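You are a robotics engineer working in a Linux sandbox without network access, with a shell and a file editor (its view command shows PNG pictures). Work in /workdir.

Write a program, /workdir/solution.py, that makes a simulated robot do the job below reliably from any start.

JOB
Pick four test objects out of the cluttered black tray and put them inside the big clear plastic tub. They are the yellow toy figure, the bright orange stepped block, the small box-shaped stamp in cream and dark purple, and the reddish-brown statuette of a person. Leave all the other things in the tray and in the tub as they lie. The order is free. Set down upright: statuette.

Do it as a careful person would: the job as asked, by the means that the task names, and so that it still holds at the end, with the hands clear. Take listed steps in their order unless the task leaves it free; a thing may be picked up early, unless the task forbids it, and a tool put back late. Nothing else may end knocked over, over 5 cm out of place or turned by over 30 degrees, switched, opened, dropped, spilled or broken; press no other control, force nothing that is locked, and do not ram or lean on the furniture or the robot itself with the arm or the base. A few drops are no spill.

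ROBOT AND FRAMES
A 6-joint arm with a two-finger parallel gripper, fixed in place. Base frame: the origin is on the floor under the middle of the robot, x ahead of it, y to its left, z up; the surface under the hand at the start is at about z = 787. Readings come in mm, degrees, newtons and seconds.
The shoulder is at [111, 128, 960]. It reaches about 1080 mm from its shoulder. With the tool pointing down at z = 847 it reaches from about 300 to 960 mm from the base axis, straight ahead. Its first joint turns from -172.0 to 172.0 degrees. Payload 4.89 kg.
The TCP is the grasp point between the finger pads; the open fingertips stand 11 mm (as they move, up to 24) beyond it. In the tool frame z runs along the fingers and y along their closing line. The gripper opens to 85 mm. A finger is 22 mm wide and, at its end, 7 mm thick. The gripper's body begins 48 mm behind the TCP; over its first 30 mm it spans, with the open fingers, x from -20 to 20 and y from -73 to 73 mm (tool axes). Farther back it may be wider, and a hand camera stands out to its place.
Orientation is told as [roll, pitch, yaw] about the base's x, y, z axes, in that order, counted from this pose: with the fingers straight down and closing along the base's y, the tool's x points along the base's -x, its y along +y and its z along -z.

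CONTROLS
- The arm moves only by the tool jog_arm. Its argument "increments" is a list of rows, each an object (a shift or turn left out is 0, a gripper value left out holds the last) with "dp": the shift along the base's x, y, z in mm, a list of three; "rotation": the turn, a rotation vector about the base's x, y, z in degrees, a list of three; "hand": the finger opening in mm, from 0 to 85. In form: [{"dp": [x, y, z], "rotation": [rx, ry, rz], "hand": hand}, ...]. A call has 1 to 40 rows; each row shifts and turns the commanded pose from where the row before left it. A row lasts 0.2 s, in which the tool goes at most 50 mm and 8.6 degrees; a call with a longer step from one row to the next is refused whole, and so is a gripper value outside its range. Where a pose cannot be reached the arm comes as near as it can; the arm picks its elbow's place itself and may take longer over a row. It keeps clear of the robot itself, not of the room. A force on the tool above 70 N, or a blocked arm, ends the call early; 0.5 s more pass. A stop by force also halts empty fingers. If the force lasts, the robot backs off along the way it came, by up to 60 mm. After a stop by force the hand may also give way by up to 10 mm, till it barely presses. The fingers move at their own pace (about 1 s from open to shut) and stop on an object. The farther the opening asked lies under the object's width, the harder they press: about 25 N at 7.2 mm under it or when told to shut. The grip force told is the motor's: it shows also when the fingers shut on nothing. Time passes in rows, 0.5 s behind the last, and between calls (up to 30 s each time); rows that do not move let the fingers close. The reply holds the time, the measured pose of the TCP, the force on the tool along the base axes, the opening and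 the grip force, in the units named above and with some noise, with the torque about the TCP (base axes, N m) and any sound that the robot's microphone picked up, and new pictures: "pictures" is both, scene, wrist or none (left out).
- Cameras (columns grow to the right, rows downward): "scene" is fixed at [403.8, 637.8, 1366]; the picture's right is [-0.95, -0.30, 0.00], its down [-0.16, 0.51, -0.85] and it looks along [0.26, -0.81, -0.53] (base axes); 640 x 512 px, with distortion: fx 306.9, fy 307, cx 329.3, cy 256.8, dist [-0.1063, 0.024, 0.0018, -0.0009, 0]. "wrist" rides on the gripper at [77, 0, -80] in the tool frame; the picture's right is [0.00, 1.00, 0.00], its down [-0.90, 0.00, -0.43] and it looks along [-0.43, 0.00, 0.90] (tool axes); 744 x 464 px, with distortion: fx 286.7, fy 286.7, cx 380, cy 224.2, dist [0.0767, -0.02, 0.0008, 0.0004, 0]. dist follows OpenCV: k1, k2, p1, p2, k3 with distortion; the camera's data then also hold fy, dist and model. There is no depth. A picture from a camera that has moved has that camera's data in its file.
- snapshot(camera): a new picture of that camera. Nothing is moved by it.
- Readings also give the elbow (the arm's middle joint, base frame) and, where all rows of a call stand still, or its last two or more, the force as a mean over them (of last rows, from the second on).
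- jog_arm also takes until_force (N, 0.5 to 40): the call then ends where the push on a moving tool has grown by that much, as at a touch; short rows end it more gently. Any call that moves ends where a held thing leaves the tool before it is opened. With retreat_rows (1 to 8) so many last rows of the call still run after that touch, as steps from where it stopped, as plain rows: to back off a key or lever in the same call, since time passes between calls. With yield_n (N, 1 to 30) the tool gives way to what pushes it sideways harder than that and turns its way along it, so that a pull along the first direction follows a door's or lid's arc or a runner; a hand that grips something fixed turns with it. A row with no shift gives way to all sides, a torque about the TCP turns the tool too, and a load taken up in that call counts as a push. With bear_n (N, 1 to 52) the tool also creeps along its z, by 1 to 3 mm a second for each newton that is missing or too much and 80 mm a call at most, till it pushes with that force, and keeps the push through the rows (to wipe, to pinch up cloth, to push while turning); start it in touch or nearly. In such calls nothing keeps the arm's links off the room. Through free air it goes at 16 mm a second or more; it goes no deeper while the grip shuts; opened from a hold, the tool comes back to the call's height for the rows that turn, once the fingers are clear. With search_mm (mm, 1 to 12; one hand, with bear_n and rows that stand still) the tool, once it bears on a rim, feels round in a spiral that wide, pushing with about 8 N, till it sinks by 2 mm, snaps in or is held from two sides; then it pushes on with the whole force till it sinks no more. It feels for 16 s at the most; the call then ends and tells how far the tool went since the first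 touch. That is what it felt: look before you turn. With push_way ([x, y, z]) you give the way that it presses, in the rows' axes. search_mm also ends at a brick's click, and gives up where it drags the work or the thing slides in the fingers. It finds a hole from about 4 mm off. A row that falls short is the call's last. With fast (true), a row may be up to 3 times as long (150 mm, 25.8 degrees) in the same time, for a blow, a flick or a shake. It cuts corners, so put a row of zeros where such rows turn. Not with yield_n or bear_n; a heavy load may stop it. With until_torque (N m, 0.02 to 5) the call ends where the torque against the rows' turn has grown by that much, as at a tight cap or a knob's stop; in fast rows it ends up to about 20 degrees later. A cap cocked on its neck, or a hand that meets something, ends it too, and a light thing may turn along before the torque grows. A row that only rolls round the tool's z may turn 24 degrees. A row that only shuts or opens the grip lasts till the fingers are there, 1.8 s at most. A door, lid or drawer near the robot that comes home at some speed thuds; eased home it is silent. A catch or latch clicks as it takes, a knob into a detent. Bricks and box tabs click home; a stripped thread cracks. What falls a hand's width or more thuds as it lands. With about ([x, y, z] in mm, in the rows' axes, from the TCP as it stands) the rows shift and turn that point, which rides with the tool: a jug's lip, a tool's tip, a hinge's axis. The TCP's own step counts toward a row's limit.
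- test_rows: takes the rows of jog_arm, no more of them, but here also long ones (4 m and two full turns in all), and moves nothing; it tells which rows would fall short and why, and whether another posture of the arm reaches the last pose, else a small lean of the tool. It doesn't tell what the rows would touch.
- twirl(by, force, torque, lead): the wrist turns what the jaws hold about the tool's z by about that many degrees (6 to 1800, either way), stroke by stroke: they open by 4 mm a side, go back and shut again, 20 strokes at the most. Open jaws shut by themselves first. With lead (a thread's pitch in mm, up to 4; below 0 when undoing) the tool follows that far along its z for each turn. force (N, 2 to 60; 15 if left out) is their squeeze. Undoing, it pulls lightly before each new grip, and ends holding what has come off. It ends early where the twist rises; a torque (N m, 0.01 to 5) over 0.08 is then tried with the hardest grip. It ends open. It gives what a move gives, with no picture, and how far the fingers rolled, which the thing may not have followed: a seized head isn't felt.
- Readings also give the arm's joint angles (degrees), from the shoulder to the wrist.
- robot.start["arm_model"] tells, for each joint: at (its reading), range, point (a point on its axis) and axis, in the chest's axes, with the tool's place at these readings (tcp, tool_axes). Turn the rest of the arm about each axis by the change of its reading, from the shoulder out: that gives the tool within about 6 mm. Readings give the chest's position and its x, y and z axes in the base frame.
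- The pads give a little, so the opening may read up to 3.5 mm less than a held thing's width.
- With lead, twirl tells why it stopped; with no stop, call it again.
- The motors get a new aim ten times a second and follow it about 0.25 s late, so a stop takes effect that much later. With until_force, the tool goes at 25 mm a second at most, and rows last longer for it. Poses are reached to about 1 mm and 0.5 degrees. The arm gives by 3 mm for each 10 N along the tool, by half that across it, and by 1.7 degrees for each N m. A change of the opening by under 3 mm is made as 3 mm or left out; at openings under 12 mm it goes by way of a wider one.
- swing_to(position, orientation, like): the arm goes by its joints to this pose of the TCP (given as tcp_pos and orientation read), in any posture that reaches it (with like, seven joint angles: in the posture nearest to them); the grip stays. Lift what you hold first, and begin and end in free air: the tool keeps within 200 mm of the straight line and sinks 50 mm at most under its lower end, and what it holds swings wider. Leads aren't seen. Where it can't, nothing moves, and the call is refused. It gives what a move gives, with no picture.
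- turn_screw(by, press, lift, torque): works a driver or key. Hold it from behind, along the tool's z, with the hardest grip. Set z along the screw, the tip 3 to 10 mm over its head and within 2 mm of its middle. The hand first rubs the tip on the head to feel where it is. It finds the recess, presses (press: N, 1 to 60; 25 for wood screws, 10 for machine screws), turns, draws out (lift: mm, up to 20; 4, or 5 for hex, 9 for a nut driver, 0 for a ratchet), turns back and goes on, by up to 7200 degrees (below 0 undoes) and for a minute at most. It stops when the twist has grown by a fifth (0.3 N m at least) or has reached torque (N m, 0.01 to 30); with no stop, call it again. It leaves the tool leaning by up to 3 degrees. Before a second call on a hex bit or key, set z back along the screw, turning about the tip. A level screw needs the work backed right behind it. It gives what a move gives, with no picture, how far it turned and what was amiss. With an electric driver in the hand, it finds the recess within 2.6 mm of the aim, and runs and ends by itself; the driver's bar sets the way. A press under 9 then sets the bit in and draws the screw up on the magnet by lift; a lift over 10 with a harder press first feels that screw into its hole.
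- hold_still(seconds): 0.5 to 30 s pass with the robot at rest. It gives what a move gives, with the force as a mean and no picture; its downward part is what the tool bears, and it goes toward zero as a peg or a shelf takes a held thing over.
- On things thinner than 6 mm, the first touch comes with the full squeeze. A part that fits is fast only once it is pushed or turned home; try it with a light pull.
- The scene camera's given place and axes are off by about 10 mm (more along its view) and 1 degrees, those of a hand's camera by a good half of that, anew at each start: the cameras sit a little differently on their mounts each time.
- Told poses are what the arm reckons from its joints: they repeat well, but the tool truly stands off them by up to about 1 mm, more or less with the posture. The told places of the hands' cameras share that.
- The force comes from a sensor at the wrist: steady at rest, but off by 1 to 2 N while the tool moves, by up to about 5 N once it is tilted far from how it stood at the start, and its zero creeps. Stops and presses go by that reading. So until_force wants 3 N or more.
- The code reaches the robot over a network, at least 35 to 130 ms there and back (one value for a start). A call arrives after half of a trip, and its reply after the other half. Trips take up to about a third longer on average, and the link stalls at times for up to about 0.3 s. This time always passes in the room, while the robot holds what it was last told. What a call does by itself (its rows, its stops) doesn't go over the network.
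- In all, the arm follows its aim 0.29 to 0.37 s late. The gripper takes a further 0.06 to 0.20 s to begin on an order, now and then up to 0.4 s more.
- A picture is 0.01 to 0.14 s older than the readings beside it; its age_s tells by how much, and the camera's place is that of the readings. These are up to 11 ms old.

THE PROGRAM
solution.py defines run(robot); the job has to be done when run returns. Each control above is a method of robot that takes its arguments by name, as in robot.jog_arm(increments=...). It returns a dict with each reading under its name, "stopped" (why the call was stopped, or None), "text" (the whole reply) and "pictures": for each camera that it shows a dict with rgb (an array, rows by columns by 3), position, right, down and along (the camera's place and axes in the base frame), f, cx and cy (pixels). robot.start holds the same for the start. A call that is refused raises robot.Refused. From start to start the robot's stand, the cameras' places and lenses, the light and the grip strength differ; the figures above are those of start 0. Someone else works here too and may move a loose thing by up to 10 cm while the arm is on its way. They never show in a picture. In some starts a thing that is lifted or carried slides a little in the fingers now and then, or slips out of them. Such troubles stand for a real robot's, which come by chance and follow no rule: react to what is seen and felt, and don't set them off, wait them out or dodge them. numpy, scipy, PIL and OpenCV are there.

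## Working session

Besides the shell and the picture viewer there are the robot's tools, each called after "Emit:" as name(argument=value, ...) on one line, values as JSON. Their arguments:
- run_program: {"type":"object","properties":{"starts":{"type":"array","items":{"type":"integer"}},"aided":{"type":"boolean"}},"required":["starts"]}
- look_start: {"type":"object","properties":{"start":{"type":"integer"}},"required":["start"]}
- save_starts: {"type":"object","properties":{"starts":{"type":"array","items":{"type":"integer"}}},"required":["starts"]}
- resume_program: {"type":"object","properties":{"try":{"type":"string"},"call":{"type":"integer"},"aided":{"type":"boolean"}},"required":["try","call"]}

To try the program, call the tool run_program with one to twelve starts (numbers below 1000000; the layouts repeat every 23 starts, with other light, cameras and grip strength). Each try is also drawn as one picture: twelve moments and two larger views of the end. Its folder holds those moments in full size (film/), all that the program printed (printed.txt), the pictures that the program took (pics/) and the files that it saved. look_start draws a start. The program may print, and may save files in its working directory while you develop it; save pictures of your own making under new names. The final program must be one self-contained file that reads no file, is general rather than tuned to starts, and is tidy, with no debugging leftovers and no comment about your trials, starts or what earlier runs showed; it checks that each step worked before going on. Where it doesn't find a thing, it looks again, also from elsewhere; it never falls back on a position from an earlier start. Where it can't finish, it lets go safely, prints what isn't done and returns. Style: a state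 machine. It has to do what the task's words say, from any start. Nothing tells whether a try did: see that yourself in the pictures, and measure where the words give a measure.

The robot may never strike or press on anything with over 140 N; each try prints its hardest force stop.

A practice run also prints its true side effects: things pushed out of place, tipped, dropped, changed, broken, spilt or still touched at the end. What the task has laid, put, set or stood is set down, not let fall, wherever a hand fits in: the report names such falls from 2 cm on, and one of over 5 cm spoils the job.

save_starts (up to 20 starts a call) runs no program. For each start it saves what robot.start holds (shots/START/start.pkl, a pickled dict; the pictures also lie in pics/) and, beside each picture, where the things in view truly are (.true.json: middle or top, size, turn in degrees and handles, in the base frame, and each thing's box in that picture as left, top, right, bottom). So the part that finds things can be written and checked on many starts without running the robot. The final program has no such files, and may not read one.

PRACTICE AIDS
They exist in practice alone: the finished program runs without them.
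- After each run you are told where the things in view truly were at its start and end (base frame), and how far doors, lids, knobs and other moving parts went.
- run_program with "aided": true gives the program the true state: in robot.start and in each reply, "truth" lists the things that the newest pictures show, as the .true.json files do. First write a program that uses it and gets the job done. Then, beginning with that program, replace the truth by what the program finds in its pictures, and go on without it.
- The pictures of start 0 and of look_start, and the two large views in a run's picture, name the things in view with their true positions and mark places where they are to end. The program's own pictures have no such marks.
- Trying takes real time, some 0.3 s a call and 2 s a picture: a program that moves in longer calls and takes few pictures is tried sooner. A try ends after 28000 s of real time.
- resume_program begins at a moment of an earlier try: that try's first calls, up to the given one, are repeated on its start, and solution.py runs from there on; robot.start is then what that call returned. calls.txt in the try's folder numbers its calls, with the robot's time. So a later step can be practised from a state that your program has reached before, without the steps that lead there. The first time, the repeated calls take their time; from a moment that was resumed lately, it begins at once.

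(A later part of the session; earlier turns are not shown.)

```bash
cd /workdir && ls && wc -l src/* dev/*.py && cat build.sh && cat src/a_base.py src/b_camera.py
```

```text
build.sh
dev
pics
runs
shots
solution.py
src
start0
   210 src/a_base.py
   135 src/b_camera.py
   136 src/c_shapes.py
   234 src/d_find.py
   260 src/e_world.py
   266 src/f_plan.py
   405 src/g_job.py
  1646 dev/_all.py
    40 dev/aid1.py
    31 dev/aid2.py
    15 dev/aid3.py
    47 dev/aid_base.py
    11 dev/c1.py
     6 dev/c2.py
     6 dev/cams.py
    32 dev/col1.py
    68 dev/data.py
    61 dev/fitm.py
    35 dev/hull.py
    65 dev/lib0.py
    15 dev/mont.py
    17 dev/ov.py
    19 dev/setup.py
    27 dev/survey.py
    30 dev/sweep0.py
    12 dev/t.py
    17 dev/t3.py
    10 dev/t4.py
     8 dev/tb1.py
    16 dev/tf1.py
    24 dev/tp1.py
    16 dev/tray1.py
    12 dev/tub1.py
    15 dev/tub2.py
    59 dev/wrap.py
  4006 total
#!/bin/sh
cd /workdir
cat src/[a-z]_*.py > solution.py
[ "$1" = dev ] && cat dev/wrap.py >> solution.py
python -c "import ast;ast.parse(open('solution.py').read())" && wc -l solution.py
import collections
import itertools

import cv2
import numpy as np
from scipy import ndimage, optimize, spatial
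from scipy.spatial.transform import Rotation

cv2.setNumThreads(1)

UP = np.array([0.0, 0.0, 1.0])
DOWN = np.diag([-1.0, 1.0, -1.0])       # the tool's axes when it points straight down
TABLE = 787.0
OPEN = 85.0
STILL = [{'dp': [0, 0, 0]}]


# ---------------------------------------------------------------- geometry

def turn(vectors):
    """Rotation matrices for rotation vectors in degrees."""
    vectors = np.asarray(vectors, float)
    matrices = Rotation.from_rotvec(vectors.reshape(-1, 3), degrees=True).as_matrix()
    return matrices.reshape(vectors.shape[:-1] + (3, 3))


def turn_vector(matrices):
    vectors = Rotation.from_matrix(matrices.reshape(-1, 3, 3)).as_rotvec(degrees=True)
    return vectors.reshape(matrices.shape[:-1])


def yawed(degrees):
    return turn(np.multiply.outer(degrees, UP))


def norm(vectors):
    return np.linalg.norm(vectors, axis=-1)


def unit(vectors):
    return vectors / np.maximum(norm(vectors), 1e-9)[..., None]


def angle(a, b):
    return np.degrees(np.arccos(np.clip(np.sum(unit(a) * unit(b), -1), -1, 1)))


def shortest_turn(a, b):
    """The rotation vector that takes direction a to direction b."""
    return unit(np.cross(a, b) + [1e-9, 0, 0]) * angle(a, b)[..., None]


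def lattice(*axes):
    return np.stack(np.meshgrid(*axes, indexing='ij'), -1)


def at_level(flat, z):
    return np.concatenate([flat, np.broadcast_to(np.float32(z), flat.shape[:-1])[..., None]], -1)


def pose(rotation, position):
    """4 x 4 poses from rotations and positions; the two broadcast."""
    position = np.asarray(position, float)
    out = np.zeros(np.broadcast_shapes(rotation.shape[:-2], position.shape[:-1]) + (4, 4))
    out[..., :3, :3], out[..., :3, 3], out[..., 3, 3] = rotation, position, 1
    return out


def spot(poses):
    return poses[..., :3, 3]


def axes(poses):
    return poses[..., :3, :3]


def shifted(poses, shift):
    return pose(axes(poses), spot(poses) + shift)


def inverse(poses):
    return np.linalg.inv(poses)


def placed(poses, points):
    """The points (n, 3) as each of the poses carries them."""
    return points @ axes(poses).swapaxes(-1, -2) + spot(poses)[..., None, :]


# ---------------------------------------------------------------- the robot

def fingertip(gap):
    """How far the fingertips stand beyond the TCP: they swing on 57 mm links."""
    return 24.3 - 57 + np.sqrt(57 ** 2 - (gap / 2 - 5.3) ** 2)


def finger_parts(gap):
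    """Pads, followers and links as prisms along the tool's x: (half width, outline in y, z)."""
    y, z = gap / 2, fingertip(gap)
    finger = [(11, [(y, z), (y + 8, z), (y + 9, z - 38), (y, z - 38)]),
              (14, [(y, z - 37), (y + 26, z - 37), (y + 32, z - 50), (y, z - 50)]),
              (20, [(y + 1, z - 46), (y + 32, z - 48), (64 + gap / 10, -66 - gap / 4), (6, -82)])]
    return [(half, np.array(outline) * (side, 1)) for half, outline in finger for side in (1, -1)]


class Arm:
    """Kinematics and motion of the arm."""

    def __init__(self, robot):
        self.robot = robot
        model = robot.start['arm_model']
        chest = np.array(robot.start['chest position'])
        point, axis = np.array(model['point']), np.array(model['axis'])
        self.base = point[0] + chest
        self.side = (point[5] - point[0]) @ axis[1]
        self.links = [norm(np.cross(point[b] - point[a], axis[1])) for a, b in ((1, 3), (3, 4))]
        self.wrist = abs((point[6] - point[5]) @ axis[5])
        self.length = (model['tcp'] - point[5]) @ axis[6]
        self.note(robot.start)

    def note(self, reply):
        self.reply = reply
        self.gap = reply['finger_gap']
        lean = Rotation.from_euler('xyz', reply['orientation'], degrees=True).as_matrix()
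        self.at = pose(lean @ DOWN, reply['tcp_pos'])

    def posture(self, poses):
        """Base joint, last joint, stretch, bend of the wrist, and the wrist's two centres."""
        along = poses[..., :3, 2]
        centre = spot(poses) - self.length * along
        out = centre - self.base
        radius = np.maximum(norm(out[..., :2]), self.side)
        first = np.arctan2(out[..., 1], out[..., 0]) - np.arcsin(self.side / radius)
        across = np.stack([-np.sin(first), np.cos(first), 0 * first], -1)
        fifth = unit(np.cross(across, along))
        last = np.arctan2(np.sum(fifth * poses[..., :3, 1], -1), np.sum(fifth * poses[..., :3, 0], -1))
        inner = centre + self.wrist * fifth - self.side * across
        stretch = norm(inner - self.base)
        return np.degrees(first), -np.degrees(last), stretch, angle(across, along), centre, inner

    def reaches(self, poses, spare=0):
        _, last, stretch, bend, centre, inner = self.posture(poses)
        return ((np.abs(last) < 168 - spare / 4) & (np.abs(bend - 90) < 58)
                & (stretch < sum(self.links) - 17 - spare) & (stretch > 290 + spare)
                & (norm((spot(poses) - self.base)[..., :2]) > 330)
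                & (np.minimum(centre[..., 2], inner[..., 2]) > TABLE + 120))

    def coordinates(self, at):
        """Position, lean and yaw of a pose, the yaw unwrapped as the last joint must take it."""
        lean = shortest_turn(-UP, at[:3, 2])
        level = turn(-lean) @ axes(at) @ DOWN
        first, last = self.posture(at)[:2]
        yaw = np.degrees(np.arctan2(level[1, 0], level[0, 0]))
        yaw += 360 * np.round((first - last - yaw) / 360)
        return np.r_[spot(at), lean[:2], yaw]

    def between(self, start, end, step):
        """Poses from behind start up to end, at most step mm and 7.5 degrees apart."""
        a, b = self.coordinates(start), self.coordinates(end)
        swing = norm(b[3:5] - a[3:5]) + abs(b[5] - a[5])
        count = int(np.ceil(max(norm(b[:3] - a[:3]) / step, swing / min(7.5, step / 4), 1)))
        c = np.linspace(a, b, count + 1)[1:]
        return pose(turn(c[:, 3:] * (1, 1, 0)) @ yawed(c[:, 5]) @ DOWN, c[:, :3])

    def follow(self, waypoints, step=45, hand=None, picture=False, **limits):
        """Goes through the waypoints; tells whether the tool got to the last one unhindered."""
        path = [self.at]
        for waypoint in waypoints:
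            path.extend(self.between(path[-1], waypoint, step))
        while len(path) > 1:
            rows = [{'dp': (spot(b) - spot(a)).tolist(), 'rotation': turn_vector(axes(b) @ axes(a).T).tolist()}
                    for a, b in zip(path, path[1:39])]
            path = path[len(rows):]
            shown = picture and len(path) == 1
            if hand is not None:
                rows[0]['hand'] = float(hand)
            self.note(self.robot.jog_arm(increments=rows + STILL * 2 * shown,
                                         pictures='wrist' if shown else 'none', **limits))
            error = inverse(path[0]) @ self.at
            if self.reply['stopped'] or norm(spot(error)) > 8 or norm(turn_vector(axes(error))) > 4:
                return False
        return True

    def grip(self, gap):
        self.note(self.robot.jog_arm(increments=[{'hand': float(gap)}] + STILL * 2))

    def picture(self):
        if 'wrist' not in self.reply['pictures']:
            self.note(self.robot.jog_arm(increments=STILL * 2, pictures='wrist'))
        return self.reply['pictures']['wrist']

    def viewpoint(self, mount, eye, target, lowest):
        """The handiest tool pose that has the camera at or near eye and the target well in view."""
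        eye = np.array(eye, float)
        out = unit((eye - self.base) * (1, 1, 0))
        leans = turn(np.multiply.outer(np.arange(-20, 36, 5), np.cross(out, UP)))
        rotations = (leans[:, None] @ yawed(np.arange(0, 360, 10)) @ DOWN).reshape(-1, 3, 3)
        pull = -20 * out if norm((eye - self.base)[:2]) > 550 else 20 * out
        for _ in range(30):
            tools = pose(rotations, eye - rotations @ spot(mount))
            spot(tools)[:, 2] = np.maximum(spot(tools)[:, 2], lowest)
            seen = placed(inverse(tools @ mount), np.array([target], float))[:, 0]
            off = np.degrees(np.arctan2(seen[:, :2], seen[:, 2:]))
            good = self.reaches(tools, 8) & (np.abs(off[:, 0]) < 28) & (np.abs(off[:, 1] + 7) < 13)
            if good.any():
                cost = (np.abs(self.posture(tools)[1] - self.posture(self.at)[1]) / 5
                        + angle(tools[:, :3, 2], -UP) + norm(off + (0, 5)))
                return tools[np.argmin(np.where(good, cost, np.inf))]
            eye += pull
        return None


# ---------------------------------------------------------------- the hand camera

class Camera:
    """The hand camera's lens, its place on the tool and its colour balance."""

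    def __init__(self, picture, tool):
        self.matrix = np.array([[picture['f'], 0, picture['cx']],
                                [0, picture.get('fy', picture['f']), picture['cy']], [0, 0, 1.0]])
        self.dist = np.array(picture.get('dist', np.zeros(5)), float)
        self.shape = picture['rgb'].shape[:2]
        self.error = np.eye(4)
        self.balance = np.ones(3, np.float32)
        self.told_mount = inverse(tool) @ self.told(picture)

    @staticmethod
    def told(picture):
        left, _, right = np.linalg.svd(np.array([picture[k] for k in ('right', 'down', 'along')], float).T)
        return pose(left @ right, picture['position'])

    @property
    def mount(self):
        return self.told_mount @ self.error

    def pixels(self, points):
        """Columns and rows of points that are given in the camera's frame."""
        k1, k2, p1, p2, k3 = self.dist.tolist()
        (fx, _, cx), (_, fy, cy) = self.matrix[:2].tolist()
        depth = np.maximum(points[..., 2], 1e-2)
        x, y = (points[..., 0] / depth).clip(-3, 3), (points[..., 1] / depth).clip(-3, 3)
        square = np.minimum(x * x + y * y, 3.0)
        gain = 1 + square * (k1 + square * (k2 + square * k3)) + 2 * (p1 * y + p2 * x)
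        return (x * gain + p2 * square) * fx + cx, (y * gain + p1 * square) * fy + cy

    def rays(self, pixels):
        flat = cv2.undistortPoints(np.array(pixels, float).reshape(-1, 1, 2), self.matrix, self.dist)[:, 0]
        return np.c_[flat, np.ones(len(flat))]

    def hidden(self, gap):
        """The pixels that the gripper covers at this opening."""
        mask = np.zeros(self.shape, np.uint8)
        palm = (20, np.array([(-40, -50), (40, -50), (40, -82), (-40, -82)]))
        for half, outline in finger_parts(gap) + [palm]:
            rim = np.linspace(outline, np.roll(outline, 1, 0), 6).reshape(-1, 2)
            corners = np.vstack([np.insert(rim, 0, x, 1) for x in (-half, half)])
            pixels = np.stack(self.pixels(placed(inverse(self.mount), corners)), 1)
            cv2.fillConvexPoly(mask, cv2.convexHull(pixels.round().astype(np.int32)), 1)
        return cv2.dilate(mask, np.ones((7, 7))) > 0

    def whiten(self, views):
        """Takes the colour cast from the many grey surfaces in the pictures."""
        colours = np.vstack([blur(np.float32(view.rgb), 3)[::8, ::8].reshape(-1, 3) for view in views])
        colours = colours[(colours.min(1) > 35) & (colours.max(1) < 230)]
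        shares = colours / colours.mean(1, keepdims=True)
        grey = np.median(shares, 0)
        self.balance = 1 / np.median(shares[norm(shares - grey) < 0.1], 0)

    def calibrate(self, views):
        """Corrects the mount so that features matched between views lie on crossing rays."""
        sift = cv2.SIFT_create(2500, contrastThreshold=0.02, enable_precise_upscale=True)
        features = []
        for view in views:
            grey = cv2.cvtColor(view.rgb, cv2.COLOR_RGB2GRAY)
            grey = cv2.convertScaleAbs(grey, alpha=np.clip(220 / np.percentile(grey, 99), 1, 3))
            keys, codes = sift.detectAndCompute(grey, np.uint8(~self.hidden(view.gap)))
            small = np.array([key.size < 12 for key in keys])
            features.append((self.rays([key.pt for key in keys])[small],
                             np.sqrt(codes / codes.sum(1, keepdims=True))[small]))
        owners, rays = [], []
        for i, j in itertools.combinations(range(len(views)), 2):
            if norm(spot(views[i].told) - spot(views[j].told)) > 30:
                likeness = features[i][1] @ features[j][1].T
                best = likeness.argmax(1)
                second, first = (1 - np.partition(likeness, -2, axis=1)[:, -2:]).T
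                good = (first < 0.56 * second) & (likeness.argmax(0)[best] == np.arange(len(best)))
                owners += [(i, j)] * int(good.sum())
                rays.append(np.stack([features[i][0][good], features[j][0][best[good]]], 1))
        owners, rays, told = np.array(owners), np.vstack(rays), np.array([view.told for view in views])

        def misses(error, used):
            eyes = (told @ pose(turn(error[:3]), error[3:]))[owners[used]]
            sights = np.einsum('nkij,nkj->nki', axes(eyes), rays[used])
            normals = np.cross(sights, (spot(eyes[:, 1]) - spot(eyes[:, 0]))[:, None])
            lines = np.einsum('nkij,nki->nkj', axes(eyes), normals[:, ::-1])
            return self.matrix[0, 0] * np.sum(normals[:, 0] * sights[:, 1], 1) / norm(lines[..., :2].reshape(-1, 4))

        error = np.zeros(6)
        for gate, scale in ((25, 3), (6, 1), (2, 0.5), (1.2, 0.3)):
            used = np.abs(misses(error, slice(None))) < gate
            error = optimize.least_squares(lambda e: np.r_[misses(e, used), 0.3 * e[:3], 0.03 * e[3:]],
                                           error, loss='cauchy', f_scale=scale).x
        self.error = pose(turn(error[:3]), error[3:])
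        return used.sum()


class View:
    """One picture of the hand camera; shaded tells that the hand's shadow lies on what is looked for."""

    def __init__(self, camera, picture, gap, shaded=False):
        self.camera, self.gap, self.shaded = camera, gap, shaded
        self.rgb, self.told = np.array(picture['rgb'], np.uint8), camera.told(picture)
        self.layers = {}

    @property
    def eye(self):
        return self.told @ self.camera.error

    def layer(self, maker):
        """What the maker derives from the picture, worked out once."""
        if maker not in self.layers:
            self.layers[maker] = maker(self)
        return self.layers[maker]

    def pixels(self, points):
        return self.camera.pixels(np.float32(points - spot(self.eye)) @ np.float32(axes(self.eye)))

    def sample(self, image, points):
        return lookup(image, *self.pixels(points))


def lookup(image, columns, rows):
    """The image at these places, 0 outside it."""
    flat = [np.float32(a).reshape(-1, a.shape[-1]) for a in (columns, rows)]
    parts = [cv2.remap(image, flat[0][i:i + 30000], flat[1][i:i + 30000], cv2.INTER_LINEAR)
             for i in range(0, len(flat[0]), 30000)]
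    return np.concatenate(parts).reshape(columns.shape + image.shape[2:])


def blur(image, sigma):
    return cv2.GaussianBlur(image, (0, 0), sigma)


def uncovered(view):
    return np.float32(~view.camera.hidden(view.gap))
```

```bash
cd /workdir && cat src/c_shapes.py src/d_find.py
```

```text
# ---------------------------------------------------------------- the four things

def box(middle, half, rounding=0.0):
    def distance(p):
        q = np.abs(p - middle) - half + rounding
        return norm(np.maximum(q, 0)) + np.minimum(q.max(-1), 0) - rounding
    return distance


def egg(middle, radii):
    def distance(p):
        q = (p - middle) / radii + 1e-6
        return norm(q) * (norm(q) - 1) / norm(q / radii)
    return distance


def limb(start, end, start_radius, end_radius):
    def distance(p):
        line = np.subtract(end, start)
        t = np.clip((p - start) @ line / (line @ line), 0, 1)
        return norm(p - start - t[..., None] * line) - start_radius - t * (end_radius - start_radius)
    return distance


def polygon_distance(corners, p):
    """Signed distance of points in the plane from a polygon, negative inside."""
    corners = np.asarray(corners, float)
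    nearest, inside = np.inf, False
    for a, b in zip(corners, np.roll(corners, -1, 0)):
        edge, q = b - a, p - a
        nearest = np.minimum(nearest, norm(q - np.clip(q @ edge / (edge @ edge), 0, 1)[..., None] * edge))
        left = (edge[0] * q[..., 1] - edge[1] * q[..., 0]) * edge[1] > 0
        inside = inside ^ (((a[1] > p[..., 1]) != (b[1] > p[..., 1])) & left)
    return np.where(inside, -nearest, nearest)


def prism(axis, low, high, corners):
    def distance(p):
        flat = polygon_distance(corners, np.delete(p, axis, -1))
        lengthwise = np.maximum(low - p[..., axis], p[..., axis] - high)
        return np.hypot(np.maximum(flat, 0), np.maximum(lengthwise, 0)) + np.minimum(np.maximum(flat, lengthwise), 0)
    return distance


def paired(part):
    """The part and its mirror image across y."""
    return lambda p: part(np.stack([p[..., 0], np.abs(p[..., 1]), p[..., 2]], -1))


def sphere_points(count):
    z = 1 - (2 * np.arange(count) + 1) / count
    around = np.arange(count) * np.pi * (3 - np.sqrt(5))
    return np.stack([np.sqrt(1 - z * z) * np.cos(around), np.sqrt(1 - z * z) * np.sin(around), z], 1)


def spread(points, count):
    """Indices of points in an order that covers the cloud evenly from the first on."""
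    order, gaps = [0], np.full(len(points), np.inf)
    for _ in range(min(count, len(points)) - 1):
        gaps = np.minimum(gaps, norm(points - points[order[-1]]))
        order.append(gaps.argmax())
    return order


class Field:
    """Distances on a regular grid; beyond the grid its border values hold."""

    def __init__(self, values, corner, cell):
        self.values, self.corner, self.cell = np.float32(values), np.asarray(corner, float), cell

    def __call__(self, points):
        index = np.moveaxis((points - self.corner) / self.cell, -1, 0)
        return ndimage.map_coordinates(self.values, index, order=1, mode='nearest')


SIGHTS = sphere_points(300)


class Thing:
    """A thing's shape and colours, and where it was last seen."""

    def __init__(self, name, half, parts, pinch_axes, rests, upright=False):
        self.name, self.pinch_axes, self.upright = name, pinch_axes, upright
        self.rests = unit(np.array(rests, float))      # its own directions that point up when it lies still
        self.ends = self.rests[:1] if upright else self.rests
        self.colours = list(parts)
        self.pose = self.pinches = None
        grid = lattice(*[np.arange(-h - 12.3, h + 13, 1.5) for h in half])
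        per_colour = np.array([np.min([part(grid) for part in group], 0) for group in parts.values()])
        values = per_colour.min(0)
        self.distance = Field(values, grid[0, 0, 0], 1.5)
        self.middle = grid[values < 0].mean(0)
        skin = np.abs(values) < 0.75
        normals = unit(np.stack(np.gradient(values), -1)[skin])
        self.skin = grid[skin] - normals * values[skin][:, None]
        order = spread(self.skin, 2400)
        self.points, self.normals = np.float32(self.skin[order]), np.float32(normals[order])
        self.labels = per_colour.argmin(0)[skin][order]
        self.radius = norm(self.points).max()
        self.visible = np.ones((len(SIGHTS), len(order)), bool)
        solid = np.pad(values < 0, 1)
        for run in np.arange(2, 80, 3.0):
            ahead = self.points + 1.2 * self.normals + run * SIGHTS[:, None]
            index = np.rint((ahead - grid[0, 0, 0]) / 1.5).astype(int) + 1
            self.visible &= ~solid.take(np.ravel_multi_index(np.moveaxis(index, -1, 0), solid.shape, mode='clip'))

    def centre(self):
        return placed(self.pose, self.middle[None])[0]


def make_things():
    x, y, z = np.eye(3)
    block = Thing('orange stepped block', (49, 17, 38), {'orange': [
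        prism(1, -16.5, -3.2, [(-49, -37.5), (49, -37.5), (49, 37.5), (3, 37), (-12.5, 1.5), (-26.5, -1.5),
                               (-32, -19.5), (-49, -22.5)]),
        prism(1, -6, 16.5, [(-49, -37.5), (10.5, -37.5), (11.5, 28), (0, 27), (-4.5, 15), (-5, -7), (-22.5, -6),
                            (-23, -22), (-49, -22)])]}, (0, 1, 2), (z, y, -y, (0.75, 0, -0.66)))
    toy = Thing('yellow toy figure', (72, 60, 21), {'yellow': [
        egg((-1.5, 0, 0), (39.5, 32, 21)), egg((24.5, 0, 0), (15.5, 28, 14)), egg((56.5, 0, 1), (15, 15, 15)),
        limb((30, 0, 0), (50, 0, 1), 13, 12), paired(limb((-15, 15.5, -1.5), (-49, 23.5, -1), 16.5, 15)),
        paired(box((-63, 29, 0), (7, 11.5, 16), 4)), paired(limb((29.5, 16, 0), (15.5, 40, 1), 11, 9.5)),
        paired(egg((8.5, 51.5, 2), (11, 8.5, 4))), paired(limb((5, 47, 2), (-3, 48, 2), 3, 2.5))]}, (1, 2), (z, -z))
    stamp = Thing('cream and purple stamp', (43, 30, 18), {
        'cream': [paired(prism(1, 24, 30, [(-33, -17), (-8, -18), (32, -13), (32, 13), (-8, 18), (-33, 17)])),
                  box((-28.5, 0, 15.5), (4.5, 26, 1.8)), box((-28.5, 0, -15.5), (4.5, 26, 1.8))],
        'purple': [box((12, 0, 0), (24, 23.5, 16.5), 1), box((-16, 0, 0), (5, 17, 13))],
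        'dark': [box((39, 0, 0), (4, 22, 14), 2)]}, (1, 2), (z, -z, x, -x, y, -y))
    statuette = Thing('reddish-brown statuette', (29, 35, 44), {'brown': [
        box((0, 0, -36.5), (28.5, 34.5, 7), 0.5), limb((6, 0, -26), (6.5, 0, -1), 15.5, 15),
        egg((7, 0, 4.5), (14, 19, 9)), egg((6, 0, 29), (14.7, 14.7, 14.7)), limb((6, 0, 8), (6, 0, 20), 6, 6),
        paired(limb((7, 20, 6), (2, 21.5, -12), 5, 5.5)), paired(limb((1.5, 21.5, -11.5), (-13.5, 14.5, -16.5), 5.5, 5)),
        paired(limb((0, 9, -23), (-19, 11, -24), 7, 6)), paired(box((-23, 10.5, -19), (3.5, 5.5, 10), 2.5))]},
        (0, 1, 2), (z, (-1, 0, -0.13), (1, 0, -0.1), (0, 1, -0.26), (0, -1, -0.26)), upright=True)
    return [block, toy, stamp, statuette]


# ---------------------------------------------------------------- finding the things

def band(values, low, high, soft):
    """1 between low and high, 0 outside, with soft borders."""
    return np.clip(np.minimum(values - low, high - values) / soft + 0.5, 0, 1)


def balanced(view):
    return blur(np.float32(view.rgb), 0.7) * view.camera.balance


def hsv(view):
    hue, saturation, value = cv2.split(cv2.cvtColor(view.layer(balanced), cv2.COLOR_RGB2HSV))
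    return (hue + 120) % 360 - 120, saturation, value


def colour_match(view, colour):
    """How well each pixel matches the colour, from 0 to 1."""
    hue, sat, value = view.layer(hsv)
    red = hue - 18 * (sat - 0.6)        # sheen turns the hue of red things as it pales them
    if colour == 'orange':
        deep = np.maximum(sat - 0.8, 0)
        match = band(red, 2.3 - 35 * deep, 10.5 + 60 * deep, 2.5) * band(sat, 0.48, 2, 0.1)
    elif colour == 'brown':
        match = band(red, 10.8, 22, 2.5) * band(sat, 0.23, 0.84, 0.08)
    elif colour == 'yellow':
        match = band(hue, 43 - 40 * np.maximum(sat - 0.6, 0), 64, 5) * band(sat, 0.38, 2, 0.12)
    elif colour == 'purple':
        match = band(hue, -80, -25, 14) * band(sat, 0.07, 0.3, 0.04)
    elif colour == 'cream':
        match = band(hue, 14, 60, 14) * band(sat, 0.045, 0.2, 0.03) * band(value, 50, 999, 30)
    else:
        return 0.5 * band(sat, -1, 0.35, 0.1)
    own = match * value
    return match * band(value, 16, 999, 10) * np.minimum(own / (0.6 * cv2.dilate(own, np.ones((3, 3))) + 1e-3), 1)


def evidence(view, thing, sigma):
    """For and against each of the thing's colours, in light and in shade, stacked in one tall picture."""
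    key = (thing.name, sigma)
    if key not in view.layers:
        dark = band(view.layer(hsv)[2], -99, 36, 20)
        sheets = []
        for colour in thing.colours:
            lit = 2 * colour_match(view, colour) - 1
            shaded = np.maximum(lit, 0.9 * dark - 1)
            sheets += [np.pad(blur(sheet * view.layer(uncovered), sigma), ((1, 1), (0, 0))) for sheet in (lit, shaded)]
        view.layers[key] = np.int16(np.vstack(sheets) * 1000)
    return view.layers[key]


def outlook(thing, view, poses, count):
    """Where the thing's points show in the view at each pose, and the solid angle that each fills."""
    points, normals = thing.points[:count], thing.normals[:count]
    relative = np.float32(inverse(view.eye) @ poses)
    seen = placed(relative, points)
    eyes = -np.einsum('nij,ni->nj', axes(relative), spot(relative))
    facing = np.maximum(eyes @ normals.T - np.sum(points * normals, 1), 0)
    square = np.einsum('npi,npi->np', seen, seen)
    solid = facing / (square * np.sqrt(square)) * thing.visible[np.argmax(eyes @ SIGHTS.T, 1), :count]
    return *view.camera.pixels(seen), solid * (4 / count)


def agreement(thing, views, poses, count, sigma, centre):
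    """How much of its own colours the thing's outline would hold at each pose; about 1 at best."""
    total = np.zeros(len(poses))
    for first in range(0, len(poses), 200):
        some = poses[first:first + 200]
        sideways = some[:, 2, :3] @ thing.normals[:count].T < 0.4
        for view in views:
            sheet = 2 * thing.labels[:count] + (sideways | view.shaded)
            columns, rows, solid = outlook(thing, view, some, count)
            height = view.camera.shape[0]
            found = lookup(evidence(view, thing, sigma), columns, rows.clip(-1, height) + 1 + sheet * (height + 2))
            total[first:first + 200] += np.sum(found * solid, 1) * norm(spot(view.eye) - centre) ** 2
    return total / (1000 * len(views))


def purity(thing, views, at):
    """The mean evidence over what shows of the thing at this pose, from -1 to 1."""
    centre, shown = spot(at), 0.05 * len(views)
    for view in views:
        columns, rows, solid = outlook(thing, view, at[None], 1200)
        solid = solid * (np.array(thing.colours)[thing.labels[:1200]] != 'dark')
        shown += np.sum(lookup(view.layer(uncovered), columns, rows) * solid) * norm(spot(view.eye) - centre) ** 2
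    return agreement(thing, views, at[None], 1200, 1, centre)[0] * len(views) / shown


def convincing(thing, views, at, score):
    return score > 0.1 and purity(thing, views, at) > 0.1


def forget(views, everything=False):
    """Frees the evidence that was worked out from the views, or all their layers."""
    for view in views:
        view.layers = {key: layer for key, layer in view.layers.items() if callable(key) and not everything}


def climb(score, seeds, reach, rounds, trials=24, shrink=0.8):
    """Random search from each seed; reach is the first spread of turns and shifts, in the base frame
    (six numbers) or as a matrix whose rows are the free ways. Gives poses and scores, best first."""
    random = np.random.default_rng(0)
    reach = np.diag(reach) if np.ndim(reach) == 1 else np.array(reach)
    poses, every = seeds.copy(), np.arange(len(seeds))
    for k in range(rounds):
        steps = random.standard_normal((trials // 2, len(reach))) @ reach * shrink ** k
        steps = np.vstack([np.zeros(6), steps, -steps])
        scores = score(nudged(poses[:, None], steps).reshape(-1, 4, 4)).reshape(len(poses), -1)
        order = np.argsort(-scores, 1)
        blend = nudged(poses, steps[order[:, :max(3, trials // 6)]].mean(1))
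        poses = np.where((score(blend) > scores.max(1))[:, None, None], blend, nudged(poses, steps[order[:, 0]]))
    scores = score(poses)
    order = every[np.argsort(-scores)]
    return poses[order], scores[order]


def nudged(poses, steps):
    return pose(turn(steps[..., :3]) @ axes(poses), spot(poses) + steps[..., 3:])


def distinct(poses, count, degrees):
    """The first poses that are turned by so much against each other."""
    kept, free = [], np.ones(len(poses), bool)
    while free.any() and len(kept) < count:
        kept.append(free.argmax())
        free &= np.einsum('nij,ij->n', axes(poses), axes(poses[kept[-1]])) < 1 + 2 * np.cos(np.radians(degrees))
    return poses[kept]


def fitness(thing, views, centre, count, sigma):
    """A score for poses of a thing that lies somewhere: it likes to rest flat and can't sink in the table."""
    def score(poses):
        lowest = np.min(poses[:, 2, :3] @ thing.points[:300].T, 1) + poses[:, 2, 3]
        tilt = angle(poses[:, None, 2, :3], thing.rests).min(1)
        return (agreement(thing, views, poses, count, sigma, centre)
                - 0.01 * np.maximum(TABLE - 2 - lowest, 0) - 0.001 * np.minimum(tilt, 20))
    return score


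def refine(thing, views, seeds, reach=1.0):
    """The best pose near the seeds."""
    centre = spot(seeds[0])
    poses, _ = climb(fitness(thing, views, centre, 700, 2), seeds, np.multiply([5, 5, 5, 3, 3, 3], reach), 9)
    poses, scores = climb(fitness(thing, views, centre, 2400, 1), poses[:1], [2, 2, 2, 1, 1, 1], 12, 30, 0.85)
    return poses[0], scores[0]


def fit(thing, views, centre):
    """The best pose of a thing that lies about there, in whatever way."""
    ups = np.vstack([thing.rests, sphere_points(90)])
    rotations = (yawed(np.arange(0, 360, 15))[:, None] @ turn(shortest_turn(ups, UP))).reshape(-1, 3, 3)
    seeds = pose(rotations, centre - rotations @ thing.middle)
    rough = fitness(thing, views, centre, 220, 3.5)
    seeds = distinct(seeds[np.argsort(-rough(seeds))], 50, 24)
    seeds, _ = climb(rough, seeds, [8, 8, 8, 7, 7, 8], 7, 18)
    return refine(thing, views, distinct(seeds, 8, 15))


LEVEL = np.eye(6)[2:5]       # the ways in which a thing can move on a floor


def seated(thing, views, at, floor):
    """The pose made exact if the thing lies flat, and if it lies on the floor at this height."""
    rest = thing.rests[angle(thing.rests, at[2, :3]).argmin()]
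    if angle(rest, at[2, :3]) > 9:
        return at
    flat, z = pose(axes(at) @ turn(shortest_turn(rest, at[2, :3])), spot(at)), floor - np.min(thing.skin @ rest)
    flat[2, 3] = z if abs(z - at[2, 3]) < 7 else at[2, 3] - 1.5
    score = fitness(thing, views, spot(at), 2400, 1)
    poses, scores = climb(score, flat[None], 1.5 * LEVEL, 8)
    return poses[0] if scores[0] > 0.85 * score(at[None])[0] else at


def displacement(thing, view):
    """How far from its last place the thing shows in this one view."""
    score = fitness(thing, [view], thing.centre(), 700, 1.5)
    seeds = shifted(thing.pose, at_level(lattice(*[np.arange(-60, 61, 12)] * 2).reshape(-1, 2), 0))
    here = climb(score, thing.pose[None], 1.5 * LEVEL, 4)[1][0]
    poses, scores = climb(score, seeds[np.argsort(-score(seeds))[:5]], [[6], [5], [5]] * LEVEL, 8)
    if here <= 0:
        return np.inf
    moves = norm(placed(poses[0], thing.points[:50]) - placed(thing.pose, thing.points[:50]))
    return moves.mean() if scores[0] > 1.15 * here else 0


def in_hand(thing, view, tool, grasp):
    """The tool's pose in the thing's frame, as the thing now sits between the pads."""
    expected = tool @ inverse(grasp.hold)
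    pivot, (across, closing, ahead) = placed(expected, grasp.patch[None])[0], axes(tool).T
    swings = turn(np.outer(np.arange(-60, 61, 10), closing))
    seeds = pose(swings @ axes(expected), pivot + swings @ (spot(expected) - pivot))
    seeds = shifted(seeds[:, None], -np.outer(np.arange(-6, 37, 6), UP)).reshape(-1, 4, 4)
    probes = placed(expected, thing.points[:20])

    def score(poses):
        moves = norm(placed(poses, thing.points[:20]) - probes).mean(1)
        return agreement(thing, [view], poses, 900, 1.5, pivot) - 0.002 * moves

    play = 1 + abs(view.gap - grasp.width) / 4
    ways = [np.r_[4 * closing, 0, 0, 0], np.r_[0, 0, 0, 2 * across], np.r_[0, 0, 0, 3 * ahead],
            np.r_[0, 0, 0, 0.4 * play * closing], np.r_[0.5 * play * across, 0, 0, 0], np.r_[0.5 * play * ahead, 0, 0, 0]]
    poses, scores = climb(score, seeds[np.argsort(-score(seeds))[:4]], ways, 10)
    return inverse(poses[0]) @ tool if scores[0] > score(expected[None])[0] + 0.015 else grasp.hold


ROOM = np.float32(lattice(np.arange(250, 1200, 8), np.arange(-700, 700, 8), np.arange(TABLE + 12, TABLE + 130, 12)))


def votes(thing, views):
    """For each place over the table, how much the views agree that the thing's colours show there."""
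    total, seen = 0, 0.5
    for view in views:
        match = sum(colour_match(view, colour) * (0.5 if colour == 'cream' else 1)
                    for colour in thing.colours if colour != 'dark')
        sigma = 9 * view.camera.matrix[0, 0] / (view.eye[2, 3] - TABLE)
        free = view.layer(uncovered)
        both = view.sample(blur(np.dstack([np.float32(match) * free, free]), sigma), ROOM)
        total, seen = total + both[..., 0], seen + both[..., 1]
    return ndimage.gaussian_filter((total / (seen + 1)) ** 2, 1)


def peaks(volume, count):
    """The middles of the strongest heaps of votes."""
    volume, found = volume.copy(), []
    floor = max(0.003, 0.12 * volume.max())
    while len(found) < count and volume.max() > floor:
        top = np.unravel_index(volume.argmax(), volume.shape)
        near = norm(ROOM[..., :2] - ROOM[top][:2]) < 45
        weight = np.maximum(volume[near] - 0.5 * volume[top], 0)
        found.append(weight @ ROOM[near] / weight.sum())
        volume[near] = 0
    return found
```

```bash
cd /workdir && cat src/e_world.py
```

```text
# ---------------------------------------------------------------- the tub, the tray and what is in the way

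def bright_lines(view):
    grey = np.log(blur(np.float32(view.rgb).min(2), 0.8) + 10)
    ridge = cv2.morphologyEx(grey, cv2.MORPH_TOPHAT, cv2.getStructuringElement(cv2.MORPH_ELLIPSE, (9, 9)))
    return blur(np.float32(band(ridge, 0.12, 9, 0.15) * (blur(view.layer(hsv)[1], 3) < 0.25)), 1)


def dark_edges(view):
    grey = np.log(blur(np.float32(view.rgb).max(2), 1) + 6)
    edge = band(np.hypot(cv2.Sobel(grey, -1, 1, 0), cv2.Sobel(grey, -1, 0, 1)), 0.4, 99, 0.5)
    return edge * band(cv2.erode(grey, np.ones((7, 7))), -9, np.percentile(grey, 45), 0.2)


def steep(view):
    """The uncovered pixels that look well down."""
    rays = view.camera.rays(lattice(np.arange(4, view.camera.shape[0], 8), np.arange(4, view.camera.shape[1], 8))[..., ::-1])
    slant = angle(rays @ axes(view.eye).T, -UP).reshape(len(range(4, view.camera.shape[0], 8)), -1)
    return view.layer(uncovered) * cv2.resize(np.float32(band(slant, -99, 48, 10)), view.camera.shape[::-1])


def along(corners, z, weight, inset=0):
    """Marks every 4 mm along a line of corners, inset to its right: x, y, z and weight."""
    marks = []
    for a, b in zip(np.array(corners[:-1], float), np.array(corners[1:], float)):
        way = unit(b - a)
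        marks += [(*(a + t * way + inset * way[::-1] * (1, -1)), z, weight) for t in np.arange(20, norm(b - a) - 20, 4)]
    return marks


CELL = 2.0
MAP = np.float32(lattice(np.arange(200, 1300, CELL), np.arange(-800, 800, CELL)))


class Bin:
    """The tub or the tray: the outlines and heights of its floor and rim, the width of its lip, the power by
    which its walls curve up, and the marks by which it is found."""

    def __init__(self, name, foot, rim, floor, top, lip, curve, marks, layer):
        self.name, self.foot, self.rim, self.floor, self.top = name, foot, rim, floor, top
        self.lip, self.curve = lip, curve
        self.marks, self.layer = np.array(marks), layer
        self.pose = self.depth = self.heights = None

    def score(self, views, poses):
        points, total, seen = placed(poses, self.marks[:, :3]), 0, 0
        for view in views:
            free = view.sample(view.layer(steep), points)
            total = total + (view.sample(view.layer(self.layer), points) * free) @ self.marks[:, 3]
            seen = seen + free.sum(1)
        return total / (seen + 0.2 * len(self.marks) * len(views))

    def search(self, views):
        """Finds it anywhere on the table; tells whether it did."""
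        coarse, size, levels, guesses = MAP[::3, ::3], 3 * CELL, {}, []
        for z in set(self.marks[:, 2]):
            points = at_level(MAP, TABLE + z)
            free = [view.sample(view.layer(steep), points) for view in views]
            total = sum(view.sample(view.layer(self.layer), points) * f for view, f in zip(views, free))
            levels[z] = np.pad(blur(total / (sum(free) + 1), 2)[::3, ::3], 64)
        for yaw in np.arange(0, 360, 2):
            cells, fits = np.rint(self.marks[:, :3] @ yawed(yaw).T / size).astype(int) + 64, 0
            for z, level in levels.items():
                pattern, own = np.zeros((129, 129), np.float32), self.marks[:, 2] == z
                np.add.at(pattern, (cells[own, 0], cells[own, 1]), self.marks[own, 3])
                fits = fits + cv2.matchTemplate(level, pattern, cv2.TM_CCORR)
            guesses.append((fits.max(), pose(yawed(yaw), [*coarse[np.unravel_index(fits.argmax(), fits.shape)], TABLE])))
        seeds = distinct(np.array([at for _, at in sorted(guesses, key=lambda guess: -guess[0])]), 5, 3)
        self.pose, strength = self.settle(views, seeds)
        return strength > 0.12

    def settle(self, views, seeds):
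        poses, scores = climb(lambda poses: self.score(views, poses), seeds, [[0.7], [4], [4]] * LEVEL, 14)
        return poses[0], scores[0]

    def inside(self, points):
        """How far inside the floor's outline the points lie."""
        return -polygon_distance(placed(self.pose, np.pad(self.foot, ((0, 0), (0, 1))))[:, :2], points[..., :2])

    def stand(self):
        """Works out its floor and walls on the map."""
        self.depth = self.inside(MAP)
        beyond = polygon_distance(placed(self.pose, np.pad(self.rim, ((0, 0), (0, 1))))[:, :2], MAP)
        slope = np.clip(self.depth / np.minimum(self.depth + np.minimum(beyond, 0), -1e-3), 0, 1) * (self.depth < 0)
        self.heights = np.where(beyond < self.lip, TABLE + self.floor + slope ** self.curve * (self.top - self.floor), 0)


def make_bins():
    foot = [(270, -192), (-277, -160), (-280, 181), (268, 165)]
    shoulder = [(260, -214), (-289, -182), (-296, 203), (60, 193.5)]
    rim = [(260, -222), (-291, -189), (-300, 212), (60, 201)]
    tub = Bin('clear tub', foot, [(280, -215), (-285, -182), (-292, 204), (280, 186)], 3, 137, 17, 1,
              along(foot + foot[:1], 4, 1) + along(shoulder, 89, 1) + along(rim, 134, 1), bright_lines)
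    edge = [(250, -216), (0, -208.5), (-251.5, -198), (-249, 207), (0, 214), (252, 214), (250, -216)]
    tray = Bin('black tray', [(222, -186), (-222, -168), (-220, 176), (222, 188)],
               [(238, -204), (-240, -187), (-238, 196), (240, 203)], 16, 76, 14, 5,
               along(edge, 75, 1.5) + along(edge, 75, -0.75, 8) + along(edge, 75, -0.75, -8)
               + along([(-222, -180), (-219, 170)], 18, 1), dark_edges)
    return tub, tray


def clear_of(view, things):
    """The pixels that show neither the gripper nor one of these things."""
    free = view.layer(uncovered).copy()
    for thing in things:
        points = placed(thing.pose, thing.points[:800])
        radii = 1.5 + 4.2 * view.camera.matrix[0, 0] / norm(points - spot(view.eye))
        for column, row, radius in zip(*view.pixels(points), radii):
            cv2.circle(free, (round(column), round(row)), round(radius), 0, -1)
    return free


def relief(views, things, flat):
    """Heights over the cells at which three views show the same pattern or colour; 0 where they don't."""
    def mean(image):
        return cv2.blur(image, (5, 5))

    levels = np.arange(TABLE, TABLE + 130, 3)
    images = [np.dstack([np.sqrt(blur(view.layer(balanced), 0.7) + 8), clear_of(view, things)]) for view in views]
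    pattern, colour = np.zeros((2,) + flat.shape[:2] + levels.shape, np.float32)
    trios = list(itertools.combinations(range(len(views)), 3))
    for k, z in enumerate(levels):
        samples = [view.sample(image, at_level(flat, z)) for view, image in zip(views, images)]
        tones, means = [np.ascontiguousarray(sample[..., :3]) for sample in samples], [mean(sample) for sample in samples]
        tints = [unit(tone) for tone in tones]

        def together(i, j):
            return (mean(np.einsum('xyc,xyc->xy', tones[i], tones[j]))
                    - np.einsum('xyc,xyc->xy', means[i][..., :3], means[j][..., :3]))

        gains = [(means[i][..., 3] > 0.99) / np.sqrt(together(i, i) + 0.06) for i in range(len(views))]
        vivid = [(tint.sum(2) < 1.724) & (tone.sum(2) > 18) & (sample[..., 3] > 0.99)
                 for tint, tone, sample in zip(tints, tones, samples)]
        alike, same = {}, {}
        for i, j in itertools.combinations(range(len(views)), 2):
            apart = 2 - 2 * np.einsum('xyc,xyc->xy', tints[i], tints[j])
            alike[i, j] = together(i, j) * gains[i] * gains[j] - 6 * mean(apart)
            same[i, j] = vivid[i] & vivid[j] & (apart < 0.006)
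        for i, j, h in trios:
            pattern[..., k] = np.maximum(pattern[..., k], np.min([alike[i, j], alike[i, h], alike[j, h]], 0))
            colour[..., k] += same[i, j] & same[i, h] & same[j, h]
    best, heights = pattern.max(2), levels[pattern.argmax(2)]
    rival = np.where(np.abs(levels - heights[..., None]) > 9, pattern, 0).max(2)
    sharp = (best > 0.72) & (best > rival + 0.1)
    plain = (colour ** 2 @ levels) / np.maximum((colour ** 2).sum(2), 1) * (colour.sum(2) >= 3)
    heights = np.where(sharp, heights, plain)
    around = np.lib.stride_tricks.sliding_window_view(np.pad(heights, 2), (5, 5))
    return heights * ((np.abs(around - heights[..., None, None]) < 7).sum((2, 3)) >= 10)


def hull(views, things, flat, floor):
    """Heights up to which something may stand over the cells, from where the views see the bare floor.
    The floor has the commonest look at the given points; glare and thin lines pass for floor too."""
    levels = floor[0, 2] + np.arange(2, 125, 5)
    bare, seen = np.zeros((2,) + flat.shape[:2] + levels.shape, np.float32)
    for view in views:
        image, free = cv2.medianBlur(view.layer(balanced), 5), clear_of(view, things)
        colours = view.sample(image, floor)[view.sample(free, floor) > 0.99]
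        colours = colours[np.ptp(colours, axis=1) < 0.18 * colours.max(1)]
        if len(colours) > 50:
            ratio = (image + 6) / (np.median(colours, 0) + 6)
            brightness = ratio.mean(2)
            like = (brightness > 0.8) & (np.ptp(ratio, axis=2) < (0.06 + 0.08 * band(brightness, 1.3, 99, 0.3)) * brightness)
            like = cv2.morphologyEx(np.float32(like), cv2.MORPH_CLOSE, np.ones((3, 3)))
            both = np.dstack([like * free, free])
            for k, z in enumerate(levels):
                sample = view.sample(both, at_level(flat, z))
                bare[..., k] += sample[..., 0]
                seen[..., k] += sample[..., 1]
    heights = np.where(bare > np.clip(0.3 * seen, 0.5, 1.7), 0, levels + 3).max(2)
    open_floor = bare[..., 0] > np.maximum(0.65 * seen[..., 0], 1.7)
    return cv2.morphologyEx(np.float32(heights * ~open_floor), cv2.MORPH_OPEN, np.ones((3, 3)))


def cells(points):
    index = np.rint((points[..., :2] - MAP[0, 0]) / CELL).astype(int)
    return index[..., 0].clip(0, MAP.shape[0] - 1), index[..., 1].clip(0, MAP.shape[1] - 1)


def window(points, margin):
    """The part of the map round these points."""
    points = np.reshape(points, (-1, np.shape(points)[-1]))[:, :2]
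    low, high = cells(points.min(0) - margin), cells(points.max(0) + margin)
    return slice(low[0], high[0] + 1), slice(low[1], high[1] + 1)


def disc(radius):
    return cv2.getStructuringElement(cv2.MORPH_ELLIPSE, (2 * round(radius / CELL) + 1,) * 2)


def tops(points):
    """The points as heights on the map."""
    heights = np.zeros(MAP.shape[:2], np.float32)
    np.maximum.at(heights, cells(points), points[:, 2])
    return heights


class Space:
    """How far a point is, sideways, from anything that reaches up to its height; negative inside."""

    def __init__(self, heights, part):
        heights, self.corner = heights[part], np.r_[MAP[part][0, 0], TABLE - 4]
        levels = np.arange(TABLE - 4, max(heights.max(), TABLE) + 6, CELL)
        self.values = np.zeros(heights.shape + levels.shape, np.int8)
        for k, z in enumerate(levels):
            taken = np.uint8(heights > z - 2)
            outside, inside = (CELL * cv2.distanceTransform(mask, cv2.DIST_L2, 5).clip(0, 30) for mask in (1 - taken, taken))
            self.values[..., k] = np.where(taken, -np.minimum(inside - 1, heights - z + 3), outside - 1)

    def __call__(self, points):
        index = np.moveaxis(np.rint((points - self.corner) / CELL).astype(np.int32), -1, 0)
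        return self.values.take(np.ravel_multi_index(index, self.values.shape, mode='clip'))


class World:
    """Heights of all that the hand has to keep off."""

    def __init__(self):
        self.tub, self.tray = make_bins()
        self.things = make_things()
        self.clutter, self.contents, self.felt = np.zeros((3,) + MAP.shape[:2], np.float32)

    def placed_things(self, gone=()):
        return [thing for thing in self.things if thing.pose is not None and thing not in gone]

    def ground(self):
        return np.maximum(np.maximum(self.tub.heights, self.tray.heights), TABLE)

    def firm(self, gone=()):
        """The walls, the known things and what the fingers have felt."""
        return np.max([self.ground(), self.felt]
                      + [tops(placed(thing.pose, thing.skin)) for thing in self.placed_things(gone)], 0)

    def loose(self):
        """The other things, as far as the pictures tell."""
        return np.maximum(self.clutter, self.contents)

    def sense_clutter(self, views, middle):
        part = window(middle, 120)
        known = ((self.tub.heights > 0) & (self.tub.depth < 4)) | ((self.tray.heights > 0) & (self.tray.depth < 0))
        for thing in self.placed_things():
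            known |= tops(placed(thing.pose, thing.skin)) > 0
        heights = relief(views, self.placed_things(), MAP[part]) * (1 - cv2.dilate(np.uint8(known), disc(4))[part])
        self.clutter[part] = heights * (heights > self.ground()[part] + 6)

    def sense_floor(self, views, area, z):
        """Maps what stands on a plain floor at height z."""
        part, things = window(MAP[area], 0), self.placed_things()
        heights = np.zeros_like(self.contents)
        heights[part] = hull(views, things, MAP[part], at_level(MAP[area][::15], z))
        heights = cv2.morphologyEx(heights * area, cv2.MORPH_CLOSE, disc(10))
        if heights.any():
            part = window(MAP[heights > 0], 10)
            surface = relief(views[:6], things, MAP[part])
            surface = cv2.dilate(cv2.morphologyEx(np.float32(surface), cv2.MORPH_CLOSE, disc(12)), disc(4))
            broad = cv2.morphologyEx(np.uint8(surface > 0), cv2.MORPH_OPEN, disc(24)) > 0
            heights[part][broad] = np.minimum(heights[part], surface + 5)[broad]
        self.contents[area], self.clutter[area] = heights[area], 0
```

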